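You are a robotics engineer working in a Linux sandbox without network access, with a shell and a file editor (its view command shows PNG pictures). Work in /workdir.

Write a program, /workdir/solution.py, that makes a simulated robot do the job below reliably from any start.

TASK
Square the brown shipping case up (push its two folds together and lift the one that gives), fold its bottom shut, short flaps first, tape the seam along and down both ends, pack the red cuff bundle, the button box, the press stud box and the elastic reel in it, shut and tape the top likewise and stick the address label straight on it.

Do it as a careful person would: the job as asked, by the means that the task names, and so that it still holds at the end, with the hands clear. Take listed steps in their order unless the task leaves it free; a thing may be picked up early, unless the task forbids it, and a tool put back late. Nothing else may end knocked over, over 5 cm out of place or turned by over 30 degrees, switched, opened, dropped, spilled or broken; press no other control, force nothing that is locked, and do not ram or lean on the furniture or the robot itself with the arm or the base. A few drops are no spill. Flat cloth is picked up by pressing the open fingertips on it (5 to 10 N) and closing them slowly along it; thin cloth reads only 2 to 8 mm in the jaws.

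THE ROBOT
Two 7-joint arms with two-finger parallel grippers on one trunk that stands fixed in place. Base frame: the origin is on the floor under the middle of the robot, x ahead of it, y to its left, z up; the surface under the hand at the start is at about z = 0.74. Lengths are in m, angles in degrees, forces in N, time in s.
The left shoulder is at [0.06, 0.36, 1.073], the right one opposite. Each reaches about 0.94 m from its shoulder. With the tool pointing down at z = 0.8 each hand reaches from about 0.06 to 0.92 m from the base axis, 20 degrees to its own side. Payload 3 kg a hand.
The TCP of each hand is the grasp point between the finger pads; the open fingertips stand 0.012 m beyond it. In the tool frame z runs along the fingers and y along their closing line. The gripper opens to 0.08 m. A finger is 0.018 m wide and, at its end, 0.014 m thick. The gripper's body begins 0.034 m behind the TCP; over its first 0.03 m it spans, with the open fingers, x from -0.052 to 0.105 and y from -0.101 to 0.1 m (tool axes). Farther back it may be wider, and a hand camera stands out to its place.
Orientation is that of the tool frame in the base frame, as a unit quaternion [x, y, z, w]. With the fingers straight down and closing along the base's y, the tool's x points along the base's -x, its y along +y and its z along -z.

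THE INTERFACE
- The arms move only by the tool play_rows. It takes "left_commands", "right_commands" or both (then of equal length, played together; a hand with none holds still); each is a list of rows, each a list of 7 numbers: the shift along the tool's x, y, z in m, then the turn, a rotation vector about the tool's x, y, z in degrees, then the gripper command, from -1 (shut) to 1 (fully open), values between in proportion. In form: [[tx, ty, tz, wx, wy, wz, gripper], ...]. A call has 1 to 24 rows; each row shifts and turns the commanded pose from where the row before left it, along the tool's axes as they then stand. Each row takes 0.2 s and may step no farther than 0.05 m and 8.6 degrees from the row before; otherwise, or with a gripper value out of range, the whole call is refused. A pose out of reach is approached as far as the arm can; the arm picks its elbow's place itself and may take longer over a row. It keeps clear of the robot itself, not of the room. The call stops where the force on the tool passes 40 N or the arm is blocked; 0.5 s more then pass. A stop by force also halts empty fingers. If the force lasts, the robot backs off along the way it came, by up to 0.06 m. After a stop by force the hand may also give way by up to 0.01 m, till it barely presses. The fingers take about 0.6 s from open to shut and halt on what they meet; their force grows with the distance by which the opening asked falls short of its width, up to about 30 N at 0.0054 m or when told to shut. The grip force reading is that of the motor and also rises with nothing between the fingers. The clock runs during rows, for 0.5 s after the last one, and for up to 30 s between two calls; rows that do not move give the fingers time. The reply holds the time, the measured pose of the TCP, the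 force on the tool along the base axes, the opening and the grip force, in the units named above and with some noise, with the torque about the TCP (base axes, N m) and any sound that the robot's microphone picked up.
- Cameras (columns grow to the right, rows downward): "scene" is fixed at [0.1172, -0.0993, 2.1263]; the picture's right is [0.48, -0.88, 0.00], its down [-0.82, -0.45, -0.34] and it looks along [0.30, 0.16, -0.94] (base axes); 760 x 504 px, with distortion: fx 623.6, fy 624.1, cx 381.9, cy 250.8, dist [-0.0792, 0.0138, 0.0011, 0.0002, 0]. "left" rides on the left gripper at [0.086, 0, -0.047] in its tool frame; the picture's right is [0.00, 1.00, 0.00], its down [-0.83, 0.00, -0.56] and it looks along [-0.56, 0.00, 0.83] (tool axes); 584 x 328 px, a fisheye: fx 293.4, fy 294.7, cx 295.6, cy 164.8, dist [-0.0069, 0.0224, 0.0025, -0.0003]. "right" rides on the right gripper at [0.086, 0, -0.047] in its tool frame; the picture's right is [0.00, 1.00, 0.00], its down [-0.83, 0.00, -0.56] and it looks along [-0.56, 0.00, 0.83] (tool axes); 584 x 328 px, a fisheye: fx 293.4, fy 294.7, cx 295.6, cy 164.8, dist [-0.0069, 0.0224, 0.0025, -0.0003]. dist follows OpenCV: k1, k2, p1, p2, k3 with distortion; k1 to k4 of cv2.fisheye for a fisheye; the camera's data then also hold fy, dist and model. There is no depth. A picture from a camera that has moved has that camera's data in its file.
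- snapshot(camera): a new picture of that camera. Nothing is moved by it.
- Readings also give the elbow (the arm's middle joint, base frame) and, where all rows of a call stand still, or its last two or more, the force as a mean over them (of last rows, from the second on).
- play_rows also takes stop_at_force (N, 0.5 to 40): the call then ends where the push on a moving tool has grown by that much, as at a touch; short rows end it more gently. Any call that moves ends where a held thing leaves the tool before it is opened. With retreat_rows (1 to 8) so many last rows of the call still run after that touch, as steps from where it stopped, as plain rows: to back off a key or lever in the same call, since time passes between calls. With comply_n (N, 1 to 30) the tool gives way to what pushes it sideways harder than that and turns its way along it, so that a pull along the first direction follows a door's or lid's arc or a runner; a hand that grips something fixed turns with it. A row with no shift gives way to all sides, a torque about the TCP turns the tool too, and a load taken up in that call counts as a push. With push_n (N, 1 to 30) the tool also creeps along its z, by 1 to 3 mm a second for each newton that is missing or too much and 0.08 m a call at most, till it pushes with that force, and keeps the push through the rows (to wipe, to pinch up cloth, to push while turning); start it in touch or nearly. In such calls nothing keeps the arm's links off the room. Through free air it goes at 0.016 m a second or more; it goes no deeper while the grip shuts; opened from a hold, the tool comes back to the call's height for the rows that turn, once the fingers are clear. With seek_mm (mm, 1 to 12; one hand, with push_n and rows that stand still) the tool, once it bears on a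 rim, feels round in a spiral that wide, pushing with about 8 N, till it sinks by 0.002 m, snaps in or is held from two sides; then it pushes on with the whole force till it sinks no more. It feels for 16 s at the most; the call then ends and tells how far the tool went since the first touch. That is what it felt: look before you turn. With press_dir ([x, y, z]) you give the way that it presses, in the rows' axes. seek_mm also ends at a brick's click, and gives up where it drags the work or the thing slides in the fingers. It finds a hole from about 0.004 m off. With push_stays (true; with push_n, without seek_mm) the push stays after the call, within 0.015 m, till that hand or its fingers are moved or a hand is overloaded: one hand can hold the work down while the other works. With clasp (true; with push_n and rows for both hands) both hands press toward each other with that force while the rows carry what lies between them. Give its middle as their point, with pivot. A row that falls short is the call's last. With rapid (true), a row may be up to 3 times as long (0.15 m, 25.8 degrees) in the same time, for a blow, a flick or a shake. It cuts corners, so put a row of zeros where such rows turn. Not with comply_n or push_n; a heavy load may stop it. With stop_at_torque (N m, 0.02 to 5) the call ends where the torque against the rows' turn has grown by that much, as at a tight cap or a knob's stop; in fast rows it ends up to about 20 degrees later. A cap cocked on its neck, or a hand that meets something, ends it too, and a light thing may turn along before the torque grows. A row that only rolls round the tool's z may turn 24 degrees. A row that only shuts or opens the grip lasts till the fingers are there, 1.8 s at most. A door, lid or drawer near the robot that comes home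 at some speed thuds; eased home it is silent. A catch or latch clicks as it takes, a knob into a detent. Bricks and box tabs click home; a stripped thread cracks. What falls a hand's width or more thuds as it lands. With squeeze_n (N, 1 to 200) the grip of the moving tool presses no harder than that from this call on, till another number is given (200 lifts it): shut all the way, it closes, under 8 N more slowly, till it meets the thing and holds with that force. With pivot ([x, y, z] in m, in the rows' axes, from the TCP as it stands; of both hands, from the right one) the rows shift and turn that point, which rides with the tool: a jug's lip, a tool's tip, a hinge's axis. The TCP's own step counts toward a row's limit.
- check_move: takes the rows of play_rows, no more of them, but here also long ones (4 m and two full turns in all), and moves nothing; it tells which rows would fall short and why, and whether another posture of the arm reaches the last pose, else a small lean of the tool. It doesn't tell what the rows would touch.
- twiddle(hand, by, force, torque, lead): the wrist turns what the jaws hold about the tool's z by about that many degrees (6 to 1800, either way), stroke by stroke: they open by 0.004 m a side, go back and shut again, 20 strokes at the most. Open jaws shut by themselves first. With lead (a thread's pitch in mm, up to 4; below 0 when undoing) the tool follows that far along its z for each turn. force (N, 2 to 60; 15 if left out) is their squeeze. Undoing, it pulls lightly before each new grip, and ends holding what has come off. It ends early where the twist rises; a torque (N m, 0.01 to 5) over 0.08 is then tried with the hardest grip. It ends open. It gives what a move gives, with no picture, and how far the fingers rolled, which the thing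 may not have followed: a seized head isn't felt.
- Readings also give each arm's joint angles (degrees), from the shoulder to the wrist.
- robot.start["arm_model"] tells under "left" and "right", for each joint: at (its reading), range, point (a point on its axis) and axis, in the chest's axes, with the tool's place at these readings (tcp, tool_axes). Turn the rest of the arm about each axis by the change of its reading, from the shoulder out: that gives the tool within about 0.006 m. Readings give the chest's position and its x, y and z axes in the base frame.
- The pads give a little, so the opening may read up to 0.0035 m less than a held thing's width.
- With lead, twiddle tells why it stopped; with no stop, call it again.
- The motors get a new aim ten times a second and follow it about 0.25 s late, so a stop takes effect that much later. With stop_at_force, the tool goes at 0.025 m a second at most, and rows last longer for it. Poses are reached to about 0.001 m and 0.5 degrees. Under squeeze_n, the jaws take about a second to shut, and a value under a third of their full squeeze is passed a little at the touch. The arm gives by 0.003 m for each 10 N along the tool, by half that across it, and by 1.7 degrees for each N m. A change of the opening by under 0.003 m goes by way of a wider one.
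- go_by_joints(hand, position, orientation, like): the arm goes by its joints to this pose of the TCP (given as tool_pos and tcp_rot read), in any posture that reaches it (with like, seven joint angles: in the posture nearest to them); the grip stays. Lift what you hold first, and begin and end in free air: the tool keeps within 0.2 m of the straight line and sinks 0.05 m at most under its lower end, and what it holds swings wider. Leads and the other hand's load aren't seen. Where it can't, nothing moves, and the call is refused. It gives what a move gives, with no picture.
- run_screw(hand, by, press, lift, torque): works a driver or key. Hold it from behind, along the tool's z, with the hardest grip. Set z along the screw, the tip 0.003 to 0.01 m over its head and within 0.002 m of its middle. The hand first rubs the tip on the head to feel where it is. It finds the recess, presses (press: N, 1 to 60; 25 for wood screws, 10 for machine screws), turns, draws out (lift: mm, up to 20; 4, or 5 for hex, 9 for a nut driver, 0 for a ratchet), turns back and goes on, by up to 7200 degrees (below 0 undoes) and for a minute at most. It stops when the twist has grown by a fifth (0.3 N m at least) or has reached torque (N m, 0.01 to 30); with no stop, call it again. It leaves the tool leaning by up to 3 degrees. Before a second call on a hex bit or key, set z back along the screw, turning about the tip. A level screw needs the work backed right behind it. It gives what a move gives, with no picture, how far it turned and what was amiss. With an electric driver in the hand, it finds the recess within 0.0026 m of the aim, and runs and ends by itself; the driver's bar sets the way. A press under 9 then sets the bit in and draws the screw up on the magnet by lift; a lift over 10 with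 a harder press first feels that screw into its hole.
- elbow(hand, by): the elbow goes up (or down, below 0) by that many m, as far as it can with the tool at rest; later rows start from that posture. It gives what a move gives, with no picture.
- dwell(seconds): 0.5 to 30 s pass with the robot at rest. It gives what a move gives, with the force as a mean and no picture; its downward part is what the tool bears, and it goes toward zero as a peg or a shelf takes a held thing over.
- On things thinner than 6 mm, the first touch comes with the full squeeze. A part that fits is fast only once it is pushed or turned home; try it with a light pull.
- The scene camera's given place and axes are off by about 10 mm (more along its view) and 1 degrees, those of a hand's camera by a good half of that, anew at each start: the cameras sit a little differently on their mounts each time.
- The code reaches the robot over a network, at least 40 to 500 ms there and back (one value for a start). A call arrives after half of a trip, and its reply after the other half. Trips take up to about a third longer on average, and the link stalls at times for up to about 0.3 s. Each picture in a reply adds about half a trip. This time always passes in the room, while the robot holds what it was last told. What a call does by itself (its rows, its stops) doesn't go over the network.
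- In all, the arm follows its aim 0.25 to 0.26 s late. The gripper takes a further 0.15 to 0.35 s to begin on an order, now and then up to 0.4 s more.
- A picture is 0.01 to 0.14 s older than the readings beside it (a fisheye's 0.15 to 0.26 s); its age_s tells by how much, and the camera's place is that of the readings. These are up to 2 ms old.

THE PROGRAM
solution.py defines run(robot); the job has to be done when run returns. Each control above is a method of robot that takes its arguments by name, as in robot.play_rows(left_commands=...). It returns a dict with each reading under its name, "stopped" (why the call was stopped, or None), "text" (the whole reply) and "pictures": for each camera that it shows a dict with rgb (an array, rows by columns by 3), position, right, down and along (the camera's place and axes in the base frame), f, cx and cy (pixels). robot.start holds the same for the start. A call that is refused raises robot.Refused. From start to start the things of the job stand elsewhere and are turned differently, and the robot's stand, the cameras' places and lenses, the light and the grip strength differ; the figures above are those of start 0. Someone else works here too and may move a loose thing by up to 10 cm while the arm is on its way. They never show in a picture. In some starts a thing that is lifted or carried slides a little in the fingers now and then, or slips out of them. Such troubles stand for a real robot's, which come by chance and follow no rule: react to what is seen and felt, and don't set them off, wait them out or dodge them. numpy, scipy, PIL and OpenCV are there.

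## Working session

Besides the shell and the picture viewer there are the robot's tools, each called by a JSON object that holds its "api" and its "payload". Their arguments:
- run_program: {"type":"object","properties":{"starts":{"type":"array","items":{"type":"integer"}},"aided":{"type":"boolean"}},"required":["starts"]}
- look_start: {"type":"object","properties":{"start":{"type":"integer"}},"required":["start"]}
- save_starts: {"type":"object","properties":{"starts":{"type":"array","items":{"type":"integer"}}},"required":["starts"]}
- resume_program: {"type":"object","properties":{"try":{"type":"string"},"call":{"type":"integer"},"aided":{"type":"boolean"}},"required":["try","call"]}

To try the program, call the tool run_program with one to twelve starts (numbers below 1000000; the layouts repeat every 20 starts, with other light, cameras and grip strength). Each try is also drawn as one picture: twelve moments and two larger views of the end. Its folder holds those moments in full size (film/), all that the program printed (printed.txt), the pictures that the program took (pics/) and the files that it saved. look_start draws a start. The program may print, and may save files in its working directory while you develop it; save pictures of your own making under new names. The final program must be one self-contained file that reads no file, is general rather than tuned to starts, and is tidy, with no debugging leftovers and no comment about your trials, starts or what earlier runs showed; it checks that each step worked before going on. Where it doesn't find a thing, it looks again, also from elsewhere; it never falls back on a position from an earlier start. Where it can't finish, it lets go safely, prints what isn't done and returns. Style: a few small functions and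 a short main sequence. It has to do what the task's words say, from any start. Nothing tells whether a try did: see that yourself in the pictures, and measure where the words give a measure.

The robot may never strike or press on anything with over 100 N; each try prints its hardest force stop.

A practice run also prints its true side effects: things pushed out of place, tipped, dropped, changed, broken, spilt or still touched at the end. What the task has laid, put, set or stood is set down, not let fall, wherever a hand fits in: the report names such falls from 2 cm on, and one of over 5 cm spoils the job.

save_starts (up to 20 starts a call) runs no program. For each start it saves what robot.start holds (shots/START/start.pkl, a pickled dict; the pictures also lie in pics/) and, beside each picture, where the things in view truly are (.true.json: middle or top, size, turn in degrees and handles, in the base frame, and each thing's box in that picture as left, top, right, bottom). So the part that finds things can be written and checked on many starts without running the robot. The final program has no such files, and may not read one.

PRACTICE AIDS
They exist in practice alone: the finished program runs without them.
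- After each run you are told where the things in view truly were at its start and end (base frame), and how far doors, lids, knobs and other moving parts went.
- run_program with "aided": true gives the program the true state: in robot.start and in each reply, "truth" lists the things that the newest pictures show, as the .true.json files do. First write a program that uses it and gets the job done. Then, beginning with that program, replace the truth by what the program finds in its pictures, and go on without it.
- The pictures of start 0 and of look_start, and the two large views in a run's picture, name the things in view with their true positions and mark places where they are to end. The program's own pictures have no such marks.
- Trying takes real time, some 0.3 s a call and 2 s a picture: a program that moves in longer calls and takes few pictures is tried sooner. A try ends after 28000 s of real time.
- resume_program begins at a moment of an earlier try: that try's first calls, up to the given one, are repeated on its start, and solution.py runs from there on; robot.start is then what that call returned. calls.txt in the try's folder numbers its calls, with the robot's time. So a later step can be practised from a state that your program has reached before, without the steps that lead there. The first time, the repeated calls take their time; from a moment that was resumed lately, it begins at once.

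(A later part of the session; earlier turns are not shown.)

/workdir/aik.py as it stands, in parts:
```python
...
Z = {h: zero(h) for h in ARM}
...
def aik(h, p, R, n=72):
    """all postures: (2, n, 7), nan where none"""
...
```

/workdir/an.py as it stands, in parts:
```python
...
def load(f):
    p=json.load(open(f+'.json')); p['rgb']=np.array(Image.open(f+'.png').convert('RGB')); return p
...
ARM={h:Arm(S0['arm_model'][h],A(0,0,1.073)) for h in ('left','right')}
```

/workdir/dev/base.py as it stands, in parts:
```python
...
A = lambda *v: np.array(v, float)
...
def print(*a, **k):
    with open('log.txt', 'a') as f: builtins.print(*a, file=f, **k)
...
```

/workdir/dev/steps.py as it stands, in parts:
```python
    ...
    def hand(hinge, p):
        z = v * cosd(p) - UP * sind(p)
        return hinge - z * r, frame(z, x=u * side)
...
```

```bash
cd /workdir && ls && cat dev/base.py && cat dev/steps.py && cat dev/e6.py
```

```text
aik.py
an.py
dev
k1.py
k2.py
k3.py
k4.py
lay.py
lg
mont.py
pics
runs
shots
solution.py
start0
tr.py
v
import numpy as np, cv2, json, pickle
from scipy.spatial.transform import Rotation as Rot, Slerp
np.set_printoptions(precision=4, suppress=True, linewidth=160)
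A = lambda *v: np.array(v, float)
UP = A(0, 0, 1)
def unit(v):
    v = np.asarray(v, float); return v / np.linalg.norm(v)
def rot(axis, deg):
    return Rot.from_rotvec(unit(axis) * np.radians(deg)).as_matrix()
def frame(z, x=None, y=None):
    z = unit(z)
    if x is not None:
        x = unit(np.asarray(x, float) - z * np.dot(x, z)); y = np.cross(z, x)
    else:
        y = unit(np.asarray(y, float) - z * np.dot(y, z)); x = np.cross(y, z)
    return np.column_stack([x, y, z])
DOWN = frame([0, 0, -1], x=[-1, 0, 0])

class Bot:
    def __init__(s, robot):
        s.r = robot; s.truth = {}; s.n = 0
        s.take(robot.start)
        s.cmd = {h: (s.pos(h), s.R(h)) for h in ('left', 'right')}
        s.grip = {h: min(1, s.gap(h) / 0.04 - 1) if s.gap(h) > 0.075 else -1 for h in ('left', 'right')}
    def take(s, rep):
        if 'left_tool_pos' in rep: s.last = rep
        for t in rep.get('truth', []) or []:
            s.truth[t['name']] = t
        return rep
    def pos(s, h): return np.array(s.last[h + '_tool_pos'])
    def R(s, h): return Rot.from_quat(s.last[h + '_tcp_rot']).as_matrix()
    def force(s, h): return np.array(s.last[h + '_force'])
    def torque(s, h): return np.array(s.last[h + '_ft_torque'])
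    def gap(s, h): return s.last[h + '_finger_gap']
    def q(s, h): return np.array(s.last[h + '_joint angles'])
    def show(s, tag='', hs='lr', q=False):
        print(tag, *[f"{h[0]} {s.pos(h)} err {((s.pos(h) - s.at(h)) * 1000).round(1)} F {s.force(h)} " + (f'gap {s.gap(h)}' if s.gap(h) > 0.0005 else '') + (f" q {s.q(h).round(0)}" if q else '') for h in ('left', 'right') if h[0] in hs], (s.last['stopped'] or '')[:60])
    def steps(s, p0, R0, p1, R1, v, w):
        ang = np.degrees(Rot.from_matrix(R0.T @ R1).magnitude())
        return max(1, int(np.ceil(max(np.linalg.norm(p1 - p0) / v, ang / w))))
    def path(s, v=0.04, w=8.0, pre={}, **kw):
        """kw: left=[(p,R[,grip]),...], right=..., others go to play_rows"""
        way = {h: kw.pop(h) for h in ('left', 'right') if h in kw}
        cur = {h: s.cmd[h] for h in way}
        rows = {h: [] for h in way}
        for i in range(len(next(iter(way.values())))):
            n = max(s.steps(*cur[h], np.asarray(way[h][i][0]), way[h][i][1], v, w) for h in way)
            for h in way:
                p0, R0 = cur[h]; p1, R1 = np.asarray(way[h][i][0], float), way[h][i][1]
                if len(way[h][i]) > 2: s.grip[h] = way[h][i][2]
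                rv = Rot.from_matrix(R0.T @ R1).as_rotvec() / n
                Rk = R0
                for k in range(n):
                    rows[h].append([*map(float, Rk.T @ (p1 - p0) / n), *map(float, np.degrees(rv)), float(s.grip[h])])
                    Rk = Rk @ Rot.from_rotvec(rv).as_matrix()
                cur[h] = (p1, R1)
        N = len(next(iter(rows.values())))
        for k in range(0, N, 24):
            rep = s.take(s.r.play_rows(**{h + '_commands': rows[h][k:k + 24] for h in rows}, **kw))
            if rep['stopped']: break
        for h in way:
            s.cmd[h] = (s.pos(h), s.R(h)) if rep['stopped'] or 'push_n' in kw or 'comply_n' in kw else cur[h]
        if rep['stopped'] and 'now the measured' in rep['stopped']:
            s.cmd = {h: (s.pos(h), s.R(h)) for h in s.cmd}
        extra = [l for l in rep['text'].split('\n') if ':' not in l[:22] and 'allow a turn' not in l]
        if extra and 'stop_at_force' not in kw: print('   !!', extra)
        return rep
    def at(s, h): return s.cmd[h][0].copy()
    def by(s, h, d, **kw): return s.go(h, s.at(h) + d, **kw)
    def go(s, h, p, R=None, **kw):
        return s.path(**{h: [(p, s.cmd[h][1] if R is None else R)]}, **kw)
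    def jaws(s, h, g, n=4, **kw):
        s.grip[h] = g
        return s.take(s.r.play_rows(**{h + '_commands': [[0, 0, 0, 0, 0, 0, float(g)]] * n}, **kw))
    def joints(s, h, p, R, like=None):
        kw = {} if like is None else {'like': [float(a) for a in like]}
        rep = s.take(s.r.go_by_joints(hand=h, position=[float(a) for a in p], orientation=[float(a) for a in Rot.from_matrix(R).as_quat()], **kw))
        s.cmd[h] = (s.pos(h), s.R(h)) if rep['stopped'] else (np.array(p, float), R)
        return rep
    def snap(s, cam):
        return s.take(s.r.snapshot(camera=cam))['pictures'][cam]
    def look(s, h, target, along, dist, down_hint):
        """put the hand camera at target - along*dist"""
        along = unit(along)
        C = frame(along, y=down_hint)  # x=right,y=down,z=along
        Ct = np.column_stack([[0, 1, 0], unit([-0.829, 0, -0.559]), unit([-0.559, 0, 0.829])])
        R = C @ Ct.T
        p = np.asarray(target) - along * dist - R @ A(0.086, 0, -0.047)
        return p, R
import builtins
_log = []
def print(*a, **k):
    with open('log.txt', 'a') as f: builtins.print(*a, file=f, **k)
def tr(b, cam='scene', tag=''):
    b.truth = {}
    b.snap(cam)
    s = ''
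    for n, t in b.truth.items():
        if n == 'brown shipping case': s += f" case {t['centre']} yaw {t['yaw']} tilt {t['tilt']};"
        elif 'now' in t and (abs(t['now']) > 1.5 and 'wall' not in n or 'wall' in n and 'w=' not in s): s += ' ' + ''.join(w[0] if w not in ('back','bottom') else w[:2] for w in n.split()[3:]) + f"={t['now']:g}"
    print(tag, s)

def gunpose(roller, d, lean):
    gx = -(UP * np.cos(np.radians(lean)) + d * np.sin(np.radians(lean))); gz = np.cross(UP, d)
    return np.asarray(roller, float), np.column_stack([gx, np.cross(gz, gx), gz])
def mean(b, h, tag='', t=1.0):
    b.take(b.r.dwell(seconds=t)); print(tag, h[0], b.pos(h), 'err', ((b.pos(h) - b.at(h)) * 1000).round(1), 'F', b.force(h), 'T', b.torque(h), 'gap', b.gap(h), b.last[h + '_grip_force'], [l for l in b.last['text'].split('\n') if ':' not in l[:22] or 'sound' in l or 'hear' in l])
def sind(a): return np.sin(np.radians(a))
def cosd(a): return np.cos(np.radians(a))
def open_case(b, c, u, top=52):
    v = np.cross(UP, u)
    L = c - 0.11 * u; F = c + 0.26 * u
    RL = frame(-UP, x=-u); RR = frame(-UP, x=u)
    b.grip = {'left': -1, 'right': -1}
    pl = L - 0.02 * u + UP * 0.1; pr = F + 0.025 * u + UP * 0.1
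    b.path(left=[(pl, RL)], right=[(pr, RR)])
    b.path(left=[(pl - UP * 0.0855, RL)], right=[(pr - UP * 0.083, RR)], v=0.02)
    b.go('left', L - u * 0.0115 + UP * 0.0145)
    b.by('right', - u * 0.04, stop_at_force=4, v=0.003)
    l0, r0 = b.at('left'), b.at('right')
    def way(a, sq):
        return dict(left=(l0 + u * sq, RL), right=(r0 + 0.15 * (u * (cosd(a) - 1) + UP * (sind(a) - sind(2))) - u * sq, RR))
    def run(P, **kw):
        W = [way(*p) for p in P]; b.path(left=[w['left'] for w in W], right=[w['right'] for w in W], **kw)
    run([(2, 0.01)], v=0.003); b.show('pushed')
    run([(7, .010), (12, .008), (22, .004), (32, .002), (42, .001), (top, .0005)], v=0.006); b.show('top'); tr(b)
    b.r.dwell(seconds=10)
    run([(42, 0), (32, 0), (22, -0.001)], v=0.006); tr(b)
    b.path(left=[(l0 - u * 0.01, RL)], right=[(b.at('right') + u * 0.025 - UP * 0.012, RR)], v=0.003); tr(b)
    b.path(left=[(l0 - u * 0.02 + UP * 0.2, RL)], right=[(b.at('right') + UP * 0.15, RR)])
    return l0 + u * 0.1215 - UP * (l0[2] - 0.74)
def stand_up(b, c, u, a, side=1):
    v = np.cross(UP, u); pitch = 45; r = 0.058; du = -0.04
    def hand(hinge, p):
        z = v * cosd(p) - UP * sind(p)
        return hinge - z * r, frame(z, x=u * side)
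    hinge = c + u * (0.15 * cosd(a) + du) + UP * (0.0053 + 0.15 * sind(a)) - v * 0.0505
    p, R = hand(hinge, pitch)
    b.grip['right'] = 0.25
    z = R[:, 2]; n = np.cross(u, z)
    p0 = hinge - v * 0.0755 + z * 0.012 + n * 0.020
    b.path(right=[(p0 - z * 0.06 + UP * 0.08, R), (p0 - z * 0.05, R)]); b.show('pre', 'r', q=True); b.snap('right')
    b.path(right=[(p0, R), (p, R)], v=0.01); b.show('in', 'r'); tr(b)
    b.jaws('right', -1, 6); mean(b, 'right', 'pinched'); tr(b)
    edge = c + v * 0.126; arm = hinge - edge
    W = [hand(edge + rot(u, -t) @ arm + UP * 0.006, pitch + (90 - pitch) * t / 90) for t in range(10, 91, 10)]
    b.path(right=W[:4], v=0.015, w=4); b.show('half', 'r', q=True); tr(b)
    b.path(right=W[4:], v=0.015, w=4); mean(b, 'right', 'up'); tr(b)
def leaning(inward, lean):
    """fingers down, camera outward, leaning outward"""
    return frame(inward * sind(lean) - UP * cosd(lean), x=-inward * cosd(lean) - UP * sind(lean))
def overfold(b, B, u, a0, a1):
    v = np.cross(UP, u)
    def tip(a, off=0):
        w = -(u * cosd(a) + v * sind(a)); m = -u * sind(a) + v * cosd(a)
        return B + w * 0.125 + m * (0.0215 + off) + UP * 0.165, leaning(rot(UP, max(0, a - 90) * 0.8 + 5) @ u, 55)
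    b.grip['left'] = -1
    p, R = tip(a0, 0.015)
    b.path(left=[(p - u * 0.05, R), (p, R)]); b.show('pusher', q=True)
    for a2 in a1:
        b.path(left=[tip(a) for a in np.linspace(a0, a2, 12)], v=0.01); mean(b, 'left', a2); mean(b, 'right', a2, 0.5); tr(b)
        b.path(left=[tip(a) for a in np.linspace(a2, a2 - 55, 6)], v=0.01); tr(b); a0 = a2 - 55
def run(robot):
    b = Bot(robot)
    b.go('left', A(0.5, 0.4, 1.1), DOWN)
    P = A(0.56, 0.02, 0.74); u = rot(UP, -75) @ A(1, 0, 0); v = np.cross(UP, u)
    z = b.at('right')[2]; R = frame(-UP, x=u)
    g = P + v * 0.0768 - u * 0.04; g[2] = z
    b.path(right=[(b.at('right') + UP * 0.05, b.cmd['right'][1]), (g + UP * 0.05, R)], v=0.02, w=4); mean(b, 'right', 'hang', 2); tr(b)
    for t in (40, 75, 0, -40, 0):
        b.go('right', g + UP * 0.05 - v * 0.05 * (t < 0), rot(u, t) @ R, w=4); mean(b, 'right', t, 2); tr(b)
    b.go('right', g, R, v=0.01); tr(b)
    B = P + v * 0.075 - u * 0.11
    def tip(a, off=0):
        w = -(u * cosd(a) + v * sind(a)); m = -u * sind(a) + v * cosd(a)
        return B + w * 0.125 + m * (0.0215 + off) + UP * 0.16, leaning(rot(UP, max(0, a - 90) * 0.8 + 5) @ u, 60)
    b.grip['left'] = -1
    p, R = tip(15, 0.015)
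    b.path(left=[(p - u * 0.07 + UP * 0.1, R), (p - u * 0.07, R), (p, R)], v=0.03); b.show('pusher', q=True)
    a0 = 15
    for a in (40, 60, 75, 85, 92, 100, 110, 125, 110, 90, 70, 50, 30):
        b.path(left=[tip(x) for x in np.linspace(a0, a, 5)], v=0.01); a0 = a; mean(b, 'left', a, 2); tr(b)
```

View /workdir/start0/pics/000_scene.png

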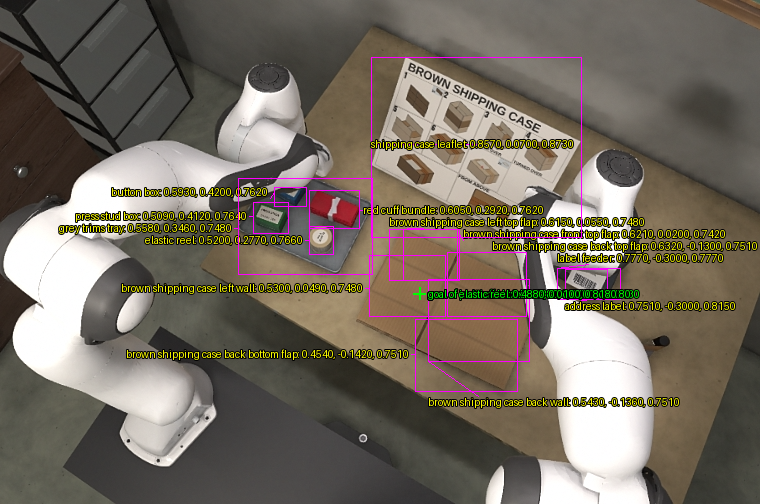

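```bash
cd /workdir
ls runs v; cat lg; cat mont.py; cat an.py; cat dev/cam.py; cat dev/kin.py; cat aik.py; python -c "
import json;d=json.load(open('shots/15/pics/000_scene.true.json'));print(json.dumps(d)[:6000])"; ls shots/15 shots/15/pics
```

```text
runs:
002_start5
003_start15
004_start15
005_start15
006_start15
007_start15
008_start15
009_start15
010_start15
011_start15
012_start15
013_start15
014_start15
015_start15
016_start15

v:
a.png
b.png
sc0.png
sc12.png
sc16.png
sc4.png
sc8.png
#!/bin/bash
cut -c1-${2:-240} $(ls -d /workdir/runs/* | tail -${1:-1} | head -1)/log.txt
import sys
from PIL import Image
def mont(files,out,cols=2,scale=1.0,crop=None):
    ims=[Image.open(f).convert('RGB') for f in files]
    if crop: ims=[i.crop(crop) for i in ims]
    ims=[i.resize((int(i.width*scale),int(i.height*scale)),Image.LANCZOS) for i in ims]
    w=max(i.width for i in ims);h=max(i.height for i in ims)
    W=Image.new('RGB',(w*cols,h*((len(ims)+cols-1)//cols)))
    for k,i in enumerate(ims): W.paste(i,((k%cols)*w,(k//cols)*h))
    W.save(out)
if __name__=='__main__':
    mont(sys.argv[4:],sys.argv[1],int(sys.argv[2]),float(sys.argv[3]))
exec(open('/workdir/dev/base.py').read()); exec(open('/workdir/dev/cam.py').read())
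from PIL import Image
def load(f):
    p=json.load(open(f+'.json')); p['rgb']=np.array(Image.open(f+'.png').convert('RGB')); return p
def grid(im,w,h,res,step=0.01):
    im=im.copy(); o=im.copy()
    for k in range(-50,50):
        x=int(round((k*step+w/2)/res)); y=int(round((k*step+h/2)/res)); c=(0,255,255) if k%5==0 else (90,160,160)
        cv2.line(o,(x,0),(x,im.shape[0]),c,1); cv2.line(o,(0,y),(im.shape[1],y),c,1)
    return cv2.addWeighted(im,0.7,o,0.3,0)
def save(im,f): Image.fromarray(im).save(f)
exec(open('/workdir/dev/kin.py').read())
from builtins import print
S0=pickle.load(open('/workdir/shots/0/start.pkl','rb'))
ARM={h:Arm(S0['arm_model'][h],A(0,0,1.073)) for h in ('left','right')}
def project(pic, P):
    P = np.asarray(P, float)
    M = np.array([pic['right'], pic['down'], pic['along']])
    c = (P - np.asarray(pic['position'])) @ M.T
    k = pic['dist']
    if pic['model'] == 'fisheye':
        r = np.hypot(c[..., 0], c[..., 1]) + 1e-12
        t = np.arctan2(r, c[..., 2]); t2 = t * t
        s = t * (1 + t2 * (k[0] + t2 * (k[1] + t2 * (k[2] + t2 * k[3])))) / r
        x, y = c[..., 0] * s, c[..., 1] * s
    else:
        z = np.maximum(c[..., 2], 1e-6)
        a, b = c[..., 0] / z, c[..., 1] / z
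        r2 = np.minimum(a * a + b * b, 1.5); s = 1 + r2 * (k[0] + r2 * (k[1] + r2 * k[4]))
        x = a * s + 2 * k[2] * a * b + k[3] * (r2 + 2 * a * a)
        y = b * s + k[2] * (r2 + 2 * b * b) + 2 * k[3] * a * b
    return np.stack([pic['f'] * x + pic['cx'], pic['fy'] * y + pic['cy']], -1)
def rays(pic, uv):
    uv = np.asarray(uv, float).reshape(-1, 1, 2)
    K = np.array([[pic['f'], 0, pic['cx']], [0, pic['fy'], pic['cy']], [0, 0, 1]])
    d = np.asarray(pic['dist'], float)
    n = (cv2.fisheye.undistortPoints(uv, K, d) if pic['model'] == 'fisheye' else cv2.undistortPoints(uv, K, d))[:, 0]
    v = np.column_stack([n, np.ones(len(n))]) @ np.array([pic['right'], pic['down'], pic['along']])
    return v / np.linalg.norm(v, axis=1, keepdims=True)
def onplane(pic, uv, z):
    v = rays(pic, uv); o = np.asarray(pic['position'])
    return o + v * ((z - o[2]) / v[:, 2])[:, None]
def ortho(pic, o, ex, ey, w, h, res):
    """columns run along ex, rows along ey, centred on o"""
    u = (np.arange(round(w / res)) + 0.5) * res - w / 2; v = (np.arange(round(h / res)) + 0.5) * res - h / 2
    P = np.asarray(o) + u[None, :, None] * np.asarray(ex) + v[:, None, None] * np.asarray(ey)
    uv = project(pic, P).astype(np.float32)
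    return cv2.remap(pic['rgb'], uv[..., 0], uv[..., 1], cv2.INTER_CUBIC)
class Arm:
    def __init__(s, model, chest):
        s.q0 = np.radians(model['at']); s.lim = np.radians(model['range'])
        s.pt = np.array(model['point']) + chest; s.ax = np.array([unit(a) for a in model['axis']])
        s.p0 = np.array(model['tcp']) + chest; s.R0 = Rot.from_matrix(np.array(model['tool_axes']).T).as_matrix()
    def fk(s, q):
        R, t = np.eye(3), np.zeros(3); pts, axs = [], []
        Rs = Rot.from_rotvec(s.ax * (q - s.q0)[:, None]).as_matrix()
        for i in range(7):
            pts.append(R @ s.pt[i] + t); axs.append(R @ s.ax[i])
            t = t + R @ (s.pt[i] - Rs[i] @ s.pt[i]); R = R @ Rs[i]
        return R @ s.p0 + t, R @ s.R0, np.array(pts), np.array(axs)
    def ik(s, p, R, q, it=60, pull=0.0):
        q = np.array(q, float); mid = s.lim.mean(1); half = (s.lim[:, 1] - s.lim[:, 0]) / 2
        for k in range(it):
            pk, Rk, pts, axs = s.fk(q)
            e = np.r_[p - pk, 0.3 * Rot.from_matrix(R @ Rk.T).as_rotvec()]
            if np.linalg.norm(e) < 2e-4 and (k > 3 or not pull): break
            J = np.vstack([np.cross(axs, pk - pts).T, 0.3 * axs.T])
            Ji = J.T @ np.linalg.inv(J @ J.T + 1e-4 * np.eye(6))
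            dq = Ji @ e
            if pull and k < it - 10: dq += (np.eye(7) - Ji @ J) @ (-pull * ((q - mid) / half) ** 5)
            q = np.clip(q + dq / max(1, np.abs(dq).max() / 0.3), s.lim[:, 0], s.lim[:, 1])
        return q, np.linalg.norm(e)
    def margin(s, q): return np.degrees(np.minimum(q - s.lim[:, 0], s.lim[:, 1] - q).min())
exec(open('/workdir/an.py').read())
def sind(a): return np.sin(np.radians(a))
def cosd(a): return np.cos(np.radians(a))
# zero posture geometry
def zero(h):
    p, R, pts, axs = ARM[h].fk(np.zeros(7)); return p, R, pts, axs
Z = {h: zero(h) for h in ARM}
def rv(ax, q): return Rot.from_rotvec(np.outer(q, ax)).as_matrix()
def mv(R, v): return np.einsum('nij,nj->ni', R, np.broadcast_to(v, (len(R), 3)))
def aik(h, p, R, n=72):
    """all postures: (2, n, 7), nan where none"""
    p0, R0, pts, axs = Z[h]; lim = ARM[h].lim
    q7 = np.linspace(*lim[6], n); s, w, e = pts[1], pts[5], pts[3]
    R6 = (R @ R0.T) @ rv(axs[6], -q7)
    W = p + mv(R6, w - p0)
    a, b = w - e, s - e; la, lb = np.linalg.norm(a), np.linalg.norm(b)
    g0 = np.arctan2(np.cross(a, b) @ axs[3], a @ b)
    with np.errstate(invalid='ignore'):
        g = np.arccos((la * la + lb * lb - ((W - s) ** 2).sum(1)) / (2 * la * lb))
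    q4 = np.nan_to_num((g0 - g) % (2 * np.pi), nan=-1.0)
    R4 = rv(axs[3], q4)
    m = mv(R4.transpose(0, 2, 1), s - e) + e - w      # shoulder in forearm frame
    k = mv(R6.transpose(0, 2, 1), s - W)              # shoulder in link6 frame
    a5, a6 = axs[4], axs[5]; a0 = np.cross(a5, a6)
    al, be = m @ a5, k @ a6; ga2 = (m * m).sum(1) - al * al - be * be
    out = np.full((2, n, 7), np.nan)
    def ang(ax, x, y):
        return np.arctan2(np.cross(x, y) @ ax, (x * y).sum(1) - (x @ ax) * (y @ ax))
    for i, sg in enumerate((1, -1)):
        c = np.outer(al, a5) + np.outer(be, a6) + np.outer(sg * np.sqrt(np.maximum(ga2, 0)), a0)
        q6 = ang(a6, k, c); q5 = ang(a5, c, m)
        R3 = R6 @ (R4 @ rv(a5, q5) @ rv(a6, q6)).transpose(0, 2, 1)
        E = Rot.from_matrix(R3).as_euler('ZYZ')
        flip = np.abs(E[:, 0]) > np.pi / 2
        E[flip] = np.c_[E[flip, 0] - np.pi * np.sign(E[flip, 0]), -E[flip, 1], E[flip, 2] - np.pi * np.sign(E[flip, 2])]
        Q = np.c_[E, q4, q5, q6, q7]; Q[(ga2 < 0) | (q4 < 0)] = np.nan
        out[i] = Q
    return out.reshape(-1, 7)
def marg(h, Q):
    lim = ARM[h].lim; return np.nan_to_num(np.degrees(np.minimum(Q - lim[:, 0], lim[:, 1] - Q).min(-1)), nan=-99)
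def dense(poses, v=0.02, w=6):
    out = [poses[0][:2]]
    for a, b in zip(poses, poses[1:]):
        r = Rot.from_matrix(a[1].T @ b[1]).as_rotvec(); n = max(1, int(np.ceil(max(np.linalg.norm(a[0] - b[0]) / v, np.degrees(np.linalg.norm(r)) / w))))
        out += [(a[0] + (b[0] - a[0]) * k / n, a[1] @ Rot.from_rotvec(r * k / n).as_matrix()) for k in range(1, n + 1)]
    return out
def dp(h, poses, jump=0.45, n=100):
    Qs = [aik(h, *P[:2], n) for P in poses]; val = marg(h, Qs[0]); back = []
    for A_, B in zip(Qs, Qs[1:]):
        D = np.nan_to_num(np.abs(A_[:, None] - B[None])[..., [1, 3, 4, 5, 6]].max(2), nan=9)
        V = np.where(D < jump, val[:, None] - 0.2 * D, -99); back.append(V.argmax(0)); val = np.minimum(V.max(0), marg(h, B))
    i = val.argmax(); best = val[i]; Q = [Qs[-1][i]]
    for k in range(len(back) - 1, -1, -1): i = back[k][i]; Q.append(Qs[k][i])
    return best, np.array(Q[::-1])
if __name__ == '__main__':
    print(Z['right'])
    Q = aik('right', A(.5, -.1, .9), DOWN, 12); print(np.degrees(Q).round())
    for q in Q:
        if not np.isnan(q[0]): print(ARM['right'].fk(q)[0])
{"time_s": 0.0, "things": [{"name": "brown shipping case", "centre": [0.522, 0.045, 0.742], "size": [0.22, 0.101, 0.004], "yaw": -101.0, "tilt": 0, "foot_top_z": [0.74, 0.743]}, {"name": "red cuff bundle", "centre": [0.52, 0.424, 0.762], "size": [0.05, 0.112, 0.036], "yaw": 75.0, "tilt": 0, "foot_top_z": [0.744, 0.78], "box": [293, 192, 313, 216]}, {"name": "brown shipping case inside", "top": [0.478, 0.053, 0.818], "size": [0.208, 0.138], "yaw": -101.0}, {"name": "button box", "centre": [0.642, 0.388, 0.762], "size": [0.075, 0.048, 0.036], "yaw": 159.0, "tilt": 0, "foot_top_z": [0.744, 0.78], "box": [325, 190, 359, 213]}, {"name": "press stud box", "centre": [0.666, 0.469,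 0.764], "size": [0.066, 0.044, 0.04], "yaw": 167.0, "tilt": 0, "foot_top_z": [0.744, 0.784], "box": [327, 170, 356, 190]}, {"name": "elastic reel", "centre": [0.537, 0.509, 0.766], "size": [0.053, 0.053, 0.044], "yaw": 73.0, "tilt": 0, "foot_top_z": [0.744, 0.788], "box": [294, 175, 299, 193]}, {"name": "address label", "centre": [0.853, -0.194, 0.815], "size": [0.076, 0.114, 0.0], "yaw": -78.0, "tilt": 0, "foot_top_z": [0.814, 0.816], "box": [537, 297, 621, 354]}, {"name": "brown shipping case back bottom flap", "centre": [0.407, -0.086, 0.751], "handles": [[0.371, -0.115, 0.751]], "moves": "turns", "axis": [-0.19, -0.98, 0.0], "pivot": [0.444, -0.093, 0.751], "now": 0.0, "shut_open": [90.0, 0.0], "box": [269, 330, 327, 445]}, {"name": "brown shipping case right bottom flap", "centre": [0.404, -0.121, 0.744], "handles": [[0.379, -0.092, 0.744]], "moves": "turns", "axis": [0.19, 0.98, -0.03], "pivot": [0.442, -0.128, 0.744], "now": -0.0, "shut_open": [90.0, 0.0], "box": [277, 437, 327, 447]}, {"name": "brown shipping case back wall", "centre": [0.494, -0.102, 0.751], "moves": "turns", "axis": [-0.98, 0.19, 0.0], "pivot": [0.473, -0.21, 0.749], "now": 178.0, "shut_open": [90.0, 0.0], "box": [313, 321, 397, 439]}, {"name": "brown shipping case right wall", "centre": [0.487, -0.137, 0.744], "moves": "turns", "axis": [-0.98, 0.19, 0.0], "pivot": [0.501, -0.063, 0.743], "now": 2.0, "shut_open": [90.0, 0.0], "box": [329, 428, 395, 440]}, {"name": "brown shipping case front bottom flap", "centre": [0.435, 0.062, 0.742], "handles": [[0.412, 0.102, 0.742]], "moves": "turns", "axis": [0.19, 0.98, 0.0], "pivot": [0.472, 0.055, 0.742], "now": 0.0, "shut_open": [90.0, 0.0], "box": [268, 285, 313, 336]}, {"name": "brown shipping case left bottom flap", "centre": [0.445, 0.095, 0.748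], "handles": [[0.411, 0.077, 0.749]], "moves": "turns", "axis": [-0.19, -0.98, 0.03], "pivot": [0.483, 0.088, 0.748], "now": 0.0, "shut_open": [90.0, 0.0], "box": [270, 278, 315, 335]}, {"name": "brown shipping case left wall", "centre": [0.529, 0.08, 0.748], "moves": "turns", "axis": [-0.98, 0.19, 0.0], "pivot": [0.515, 0.006, 0.749], "now": 2.0, "shut_open": [90.0, 0.0], "box": [308, 272, 369, 329]}, {"name": "brown shipping case back top flap", "centre": [0.581, -0.119, 0.751], "handles": [[0.611, -0.124, 0.751]], "moves": "turns", "axis": [0.19, 0.98, 0.0], "pivot": [0.544, -0.112, 0.751], "now": 0.0, "shut_open": [90.0, 0.0], "box": [371, 317, 446, 425]}, {"name": "grey trims tray", "centre": [0.587, 0.448, 0.748], "size": [0.2, 0.27, 0.016], "yaw": 73.0, "tilt": 0, "foot_top_z": [0.74, 0.756], "box": [253, 174, 372, 226]}]}
shots/15:
pics
start.pkl

shots/15/pics:
000_left.json
000_left.png
000_left.true.json
000_right.json
000_right.png
000_right.true.json
000_scene.json
000_scene.png
000_scene.true.json
```

```bash
cd /workdir && cat > /tmp/a.py <<'E'
exec(open('/workdir/aik.py').read().split("if __name__")[0])
print(Z['right']); print(Z['left']); print(np.degrees(ARM['right'].lim))
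for s in range(0,20,3):
    S=pickle.load(open(f'shots/{s}/start.pkl','rb'))
    a=Arm(S['arm_model']['right'],A(*S['chest position']))
    p,R,pts,axs=a.fk(np.zeros(7)); print(s,S['chest position'],S['chest axes'][0],p,pts[1],pts[3],pts[5], S['left_tool_pos'],S['right_tool_pos'])
print(S.keys())
E
python /tmp/a.py; cat k2.py | head -60; tail -5 runs/016_start15/calls.txt; cat runs/016_start15/printed.txt | tail -30 | cut -c1-200
```

```text
(array([-0.0281, -0.36  ,  1.98  ]), array([[ 1.    , -0.0001, -0.0001],
       [ 0.0001,  1.    ,  0.0001],
       [ 0.0001, -0.0001,  1.    ]]), array([[ 0.06  , -0.36  ,  1.073 ],
       [ 0.06  , -0.36  ,  1.073 ],
       [ 0.06  , -0.36  ,  1.389 ],
       [ 0.1425, -0.36  ,  1.389 ],
       [ 0.0599, -0.36  ,  1.773 ],
       [ 0.0599, -0.36  ,  1.773 ],
       [-0.0281, -0.36  ,  1.88  ]]), array([[ 0.    ,  0.    ,  1.    ],
       [-0.    ,  1.    ,  0.    ],
       [-0.0001, -0.    ,  1.    ],
       [-0.    ,  1.    , -0.    ],
       [-0.    ,  0.    ,  1.    ],
       [-0.0001,  1.    , -0.    ],
       [-0.0001,  0.0001,  1.    ]]))
(array([-0.0281,  0.36  ,  1.9801]), array([[ 1.    , -0.0001, -0.0001],
       [ 0.0001,  1.    ,  0.    ],
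       [ 0.0001, -0.    ,  1.    ]]), array([[ 0.06  ,  0.36  ,  1.073 ],
       [ 0.06  ,  0.36  ,  1.073 ],
       [ 0.0599,  0.36  ,  1.389 ],
       [ 0.1425,  0.36  ,  1.389 ],
       [ 0.0599,  0.36  ,  1.7731],
       [ 0.0599,  0.36  ,  1.7731],
       [-0.0281,  0.36  ,  1.8801]]), array([[ 0.    ,  0.    , -1.    ],
       [ 0.0001,  1.    ,  0.    ],
       [ 0.    ,  0.    , -1.    ],
       [-0.    ,  1.    , -0.    ],
       [ 0.0001,  0.    , -1.    ],
       [-0.    ,  1.    , -0.    ],
       [ 0.0001, -0.    , -1.    ]]))
[[-164.  164.]
 [ -99.   99.]
 [-164.  164.]
 [   6.  174.]
 [-164.  164.]
 [ -33.  179.]
 [-209.  119.]]
0 [0.0, 0.0001, 1.073] [1.0, 0.0004, 0.0] [-0.0281 -0.3599  1.98  ] [ 0.06   -0.3599  1.073 ] [ 0.1425 -0.3599  1.389 ] [ 0.0599 -0.3599  1.773 ] [0.5742, 0.3681, 0.9914] [0.656, -0.191, 1.0739]
3 [-0.0001, 0.0, 1.073] [1.0, 0.0, 0.0] [-0.028 -0.36   1.98 ] [ 0.0599 -0.36    1.073 ] [ 0.1424 -0.36    1.389 ] [ 0.06  -0.36   1.773] [0.6143, 0.3049, 1.0102] [0.6071, -0.2414, 1.0236]
6 [-0.0, -0.0, 1.0731] [1.0, 0.0, 0.0] [-0.0281 -0.3601  1.9801] [ 0.06   -0.36    1.0731] [ 0.1425 -0.36    1.3891] [ 0.06   -0.36    1.7731] [0.5117, 0.44, 0.9828] [0.5775, -0.0009, 0.9975]
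9 [0.0, 0.0, 1.0728] [1.0, 0.0004, 0.0] [-0.028  -0.36    1.9798] [ 0.06   -0.36    1.0728] [ 0.1425 -0.36    1.3888] [ 0.06   -0.36    1.7728] [0.4043, 0.52, 1.0539] [0.539, 0.0276, 1.002]
12 [0.0, 0.0001, 1.073] [1.0, 0.0004, 0.0] [-0.0279 -0.36    1.9799] [ 0.06   -0.3599  1.073 ] [ 0.1425 -0.3599  1.389 ] [ 0.0601 -0.3599  1.773 ] [0.5222, 0.4605, 1.0785] [0.5564, -0.0348, 1.0254]
15 [-0.0, -0.0002, 1.0729] [1.0, 0.0, 0.0] [-0.028  -0.3602  1.9799] [ 0.06   -0.3602  1.0729] [ 0.1425 -0.3602  1.3889] [ 0.06   -0.3602  1.7729] [0.3901, 0.3464, 1.0278] [0.4072, -0.0514, 1.0568]
18 [0.0, 0.0001, 1.073] [1.0, 0.0004, 0.0] [-0.0281 -0.3598  1.9799] [ 0.06   -0.3599  1.073 ] [ 0.1425 -0.3599  1.389 ] [ 0.06   -0.3599  1.7729] [0.6026, 0.2078, 1.0079] [0.4618, -0.2463, 1.0838]
dict_keys(['stopped', 'text', 't', 'left_tool_pos', 'left_tcp_rot', 'left_force', 'left_ft_torque', 'left_finger_gap', 'left_grip_force', 'left_joint angles', 'left_elbow', 'right_tool_pos', 'right_tcp_rot', 'right_force', 'right_ft_torque', 'right_finger_gap', 'right_grip_force', 'right_joint angles', 'right_elbow', 'chest position', 'chest axes', 'pictures', 'arm_model'])
exec(open('/workdir/an.py').read())
import sys
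print(ARM['right'].lim.round(2).tolist()); print(ARM['right'].pt, ARM['right'].q0, ARM['right'].p0)
HAND = np.array([[0, y, -0.068, 0.036] for y in (-0.07, -0.035, 0, 0.035, 0.07)] + [[0.093, 0, -0.064, 0.026], [-0.03, 0, -0.06, 0.028], [0, 0, -0.12, 0.05], [0, 0, -0.17, 0.05], [0, 0, -0.01, 0.02]])
def spheres(h, q):
    p, R, pts, axs = ARM[h].fk(q)
    S = [np.c_[p + HAND[:, :3] @ R.T, HAND[:, 3]]]
    sh, el, wr = pts[1], pts[3], pts[5]
    j7 = p - R[:, 2] * 0.215
    S.append([[*(el + (wr - el) * t), r] for t, r in ((0, .095), (.25, .075), (.5, .075), (.75, .08), (1, .085))])
    S.append([[*(sh + (el - sh) * t), .085] for t in (0, .33, .66)] + [[*j7, .06], [*(j7 - R[:, 2] * 0.04), .055]])
    return np.vstack(S)
GUN = np.array([[0, 0, 0, .028], [-.04, .03, 0, .035], [-.107, .058, 0, .062], [-.2, .036, 0, .02], [-.24, .036, 0, .02], [-.28, .036, 0, .02]])
def clear(a, b): return (np.linalg.norm(a[:, None, :3] - b[None, :, :3], axis=2) - a[:, None, 3] - b[None, :, 3]).min()
pg = A(-0.18, 0.036, -0.004)
def tapepath(c, d, top):
    W = [(-.125, top - .055, -50), (-.125, top, -45), (-.113, top + .012, -20), (-.05, top + .012, 10), (0.04, top + .012, 10), (.113, top + .012, 35), (.125, top, 55), (.125, top - .05, 60), (.125, top - .05, 35)]
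    out = []
    for s, z, lean in W:
        p, G = gunpose(c + d * s + UP * z, d, lean); out.append((p + G @ pg, G @ DOWN, np.c_[p + GUN[:, :3] @ G.T, GUN[:, 3]]))
    return out
rng = np.random.default_rng(0)
def track(h, poses, tries=8):
    best = (-99, None); arm = ARM[h]
    for k in range(tries):
        q = arm.lim.mean(1) + (rng.random(7) - .5) * (arm.lim[:, 1] - arm.lim[:, 0]) * 0.6; q[1] = abs(q[1]) * .5; q[0] *= .4; q[2] *= .3
        Q = []; m = 99
        for P in poses:
            q, e = arm.ik(P[0], P[1], q, pull=0.15)
            if e > 2e-3 or (Q and np.abs(q - Q[-1]).max() > 1.3): m = -99; break
            Q.append(q); m = min(m, arm.margin(q))
        if m > best[0]: best = (m, Q)
    return best
if __name__ == '__main__':
  for th in (0, 30, 45, 60, 75, 90, 110):
    d = A(-cosd(th), sind(th), 0) if 0 else A(-np.cos(np.radians(th)), np.sin(np.radians(th)), 0)
    s = f'{th:4d}'
    for c in ((.44, 0), (.52, -.15), (.52, .1), (.68, -.08)):
        for top in (.105, .178):
            m, Q = track('right', tapepath(A(*c, .74), d, top)); s += f' {m:5.0f}'
    print(s, np.degrees(Q[0]).round() if Q else '', np.degrees(Q[-2]).round() if Q else '')
86 162.0 s dwell
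87 162.2 s snapshot
88 164.8 s play_rows
89 167.4 s dwell
90 167.6 s snapshot
```

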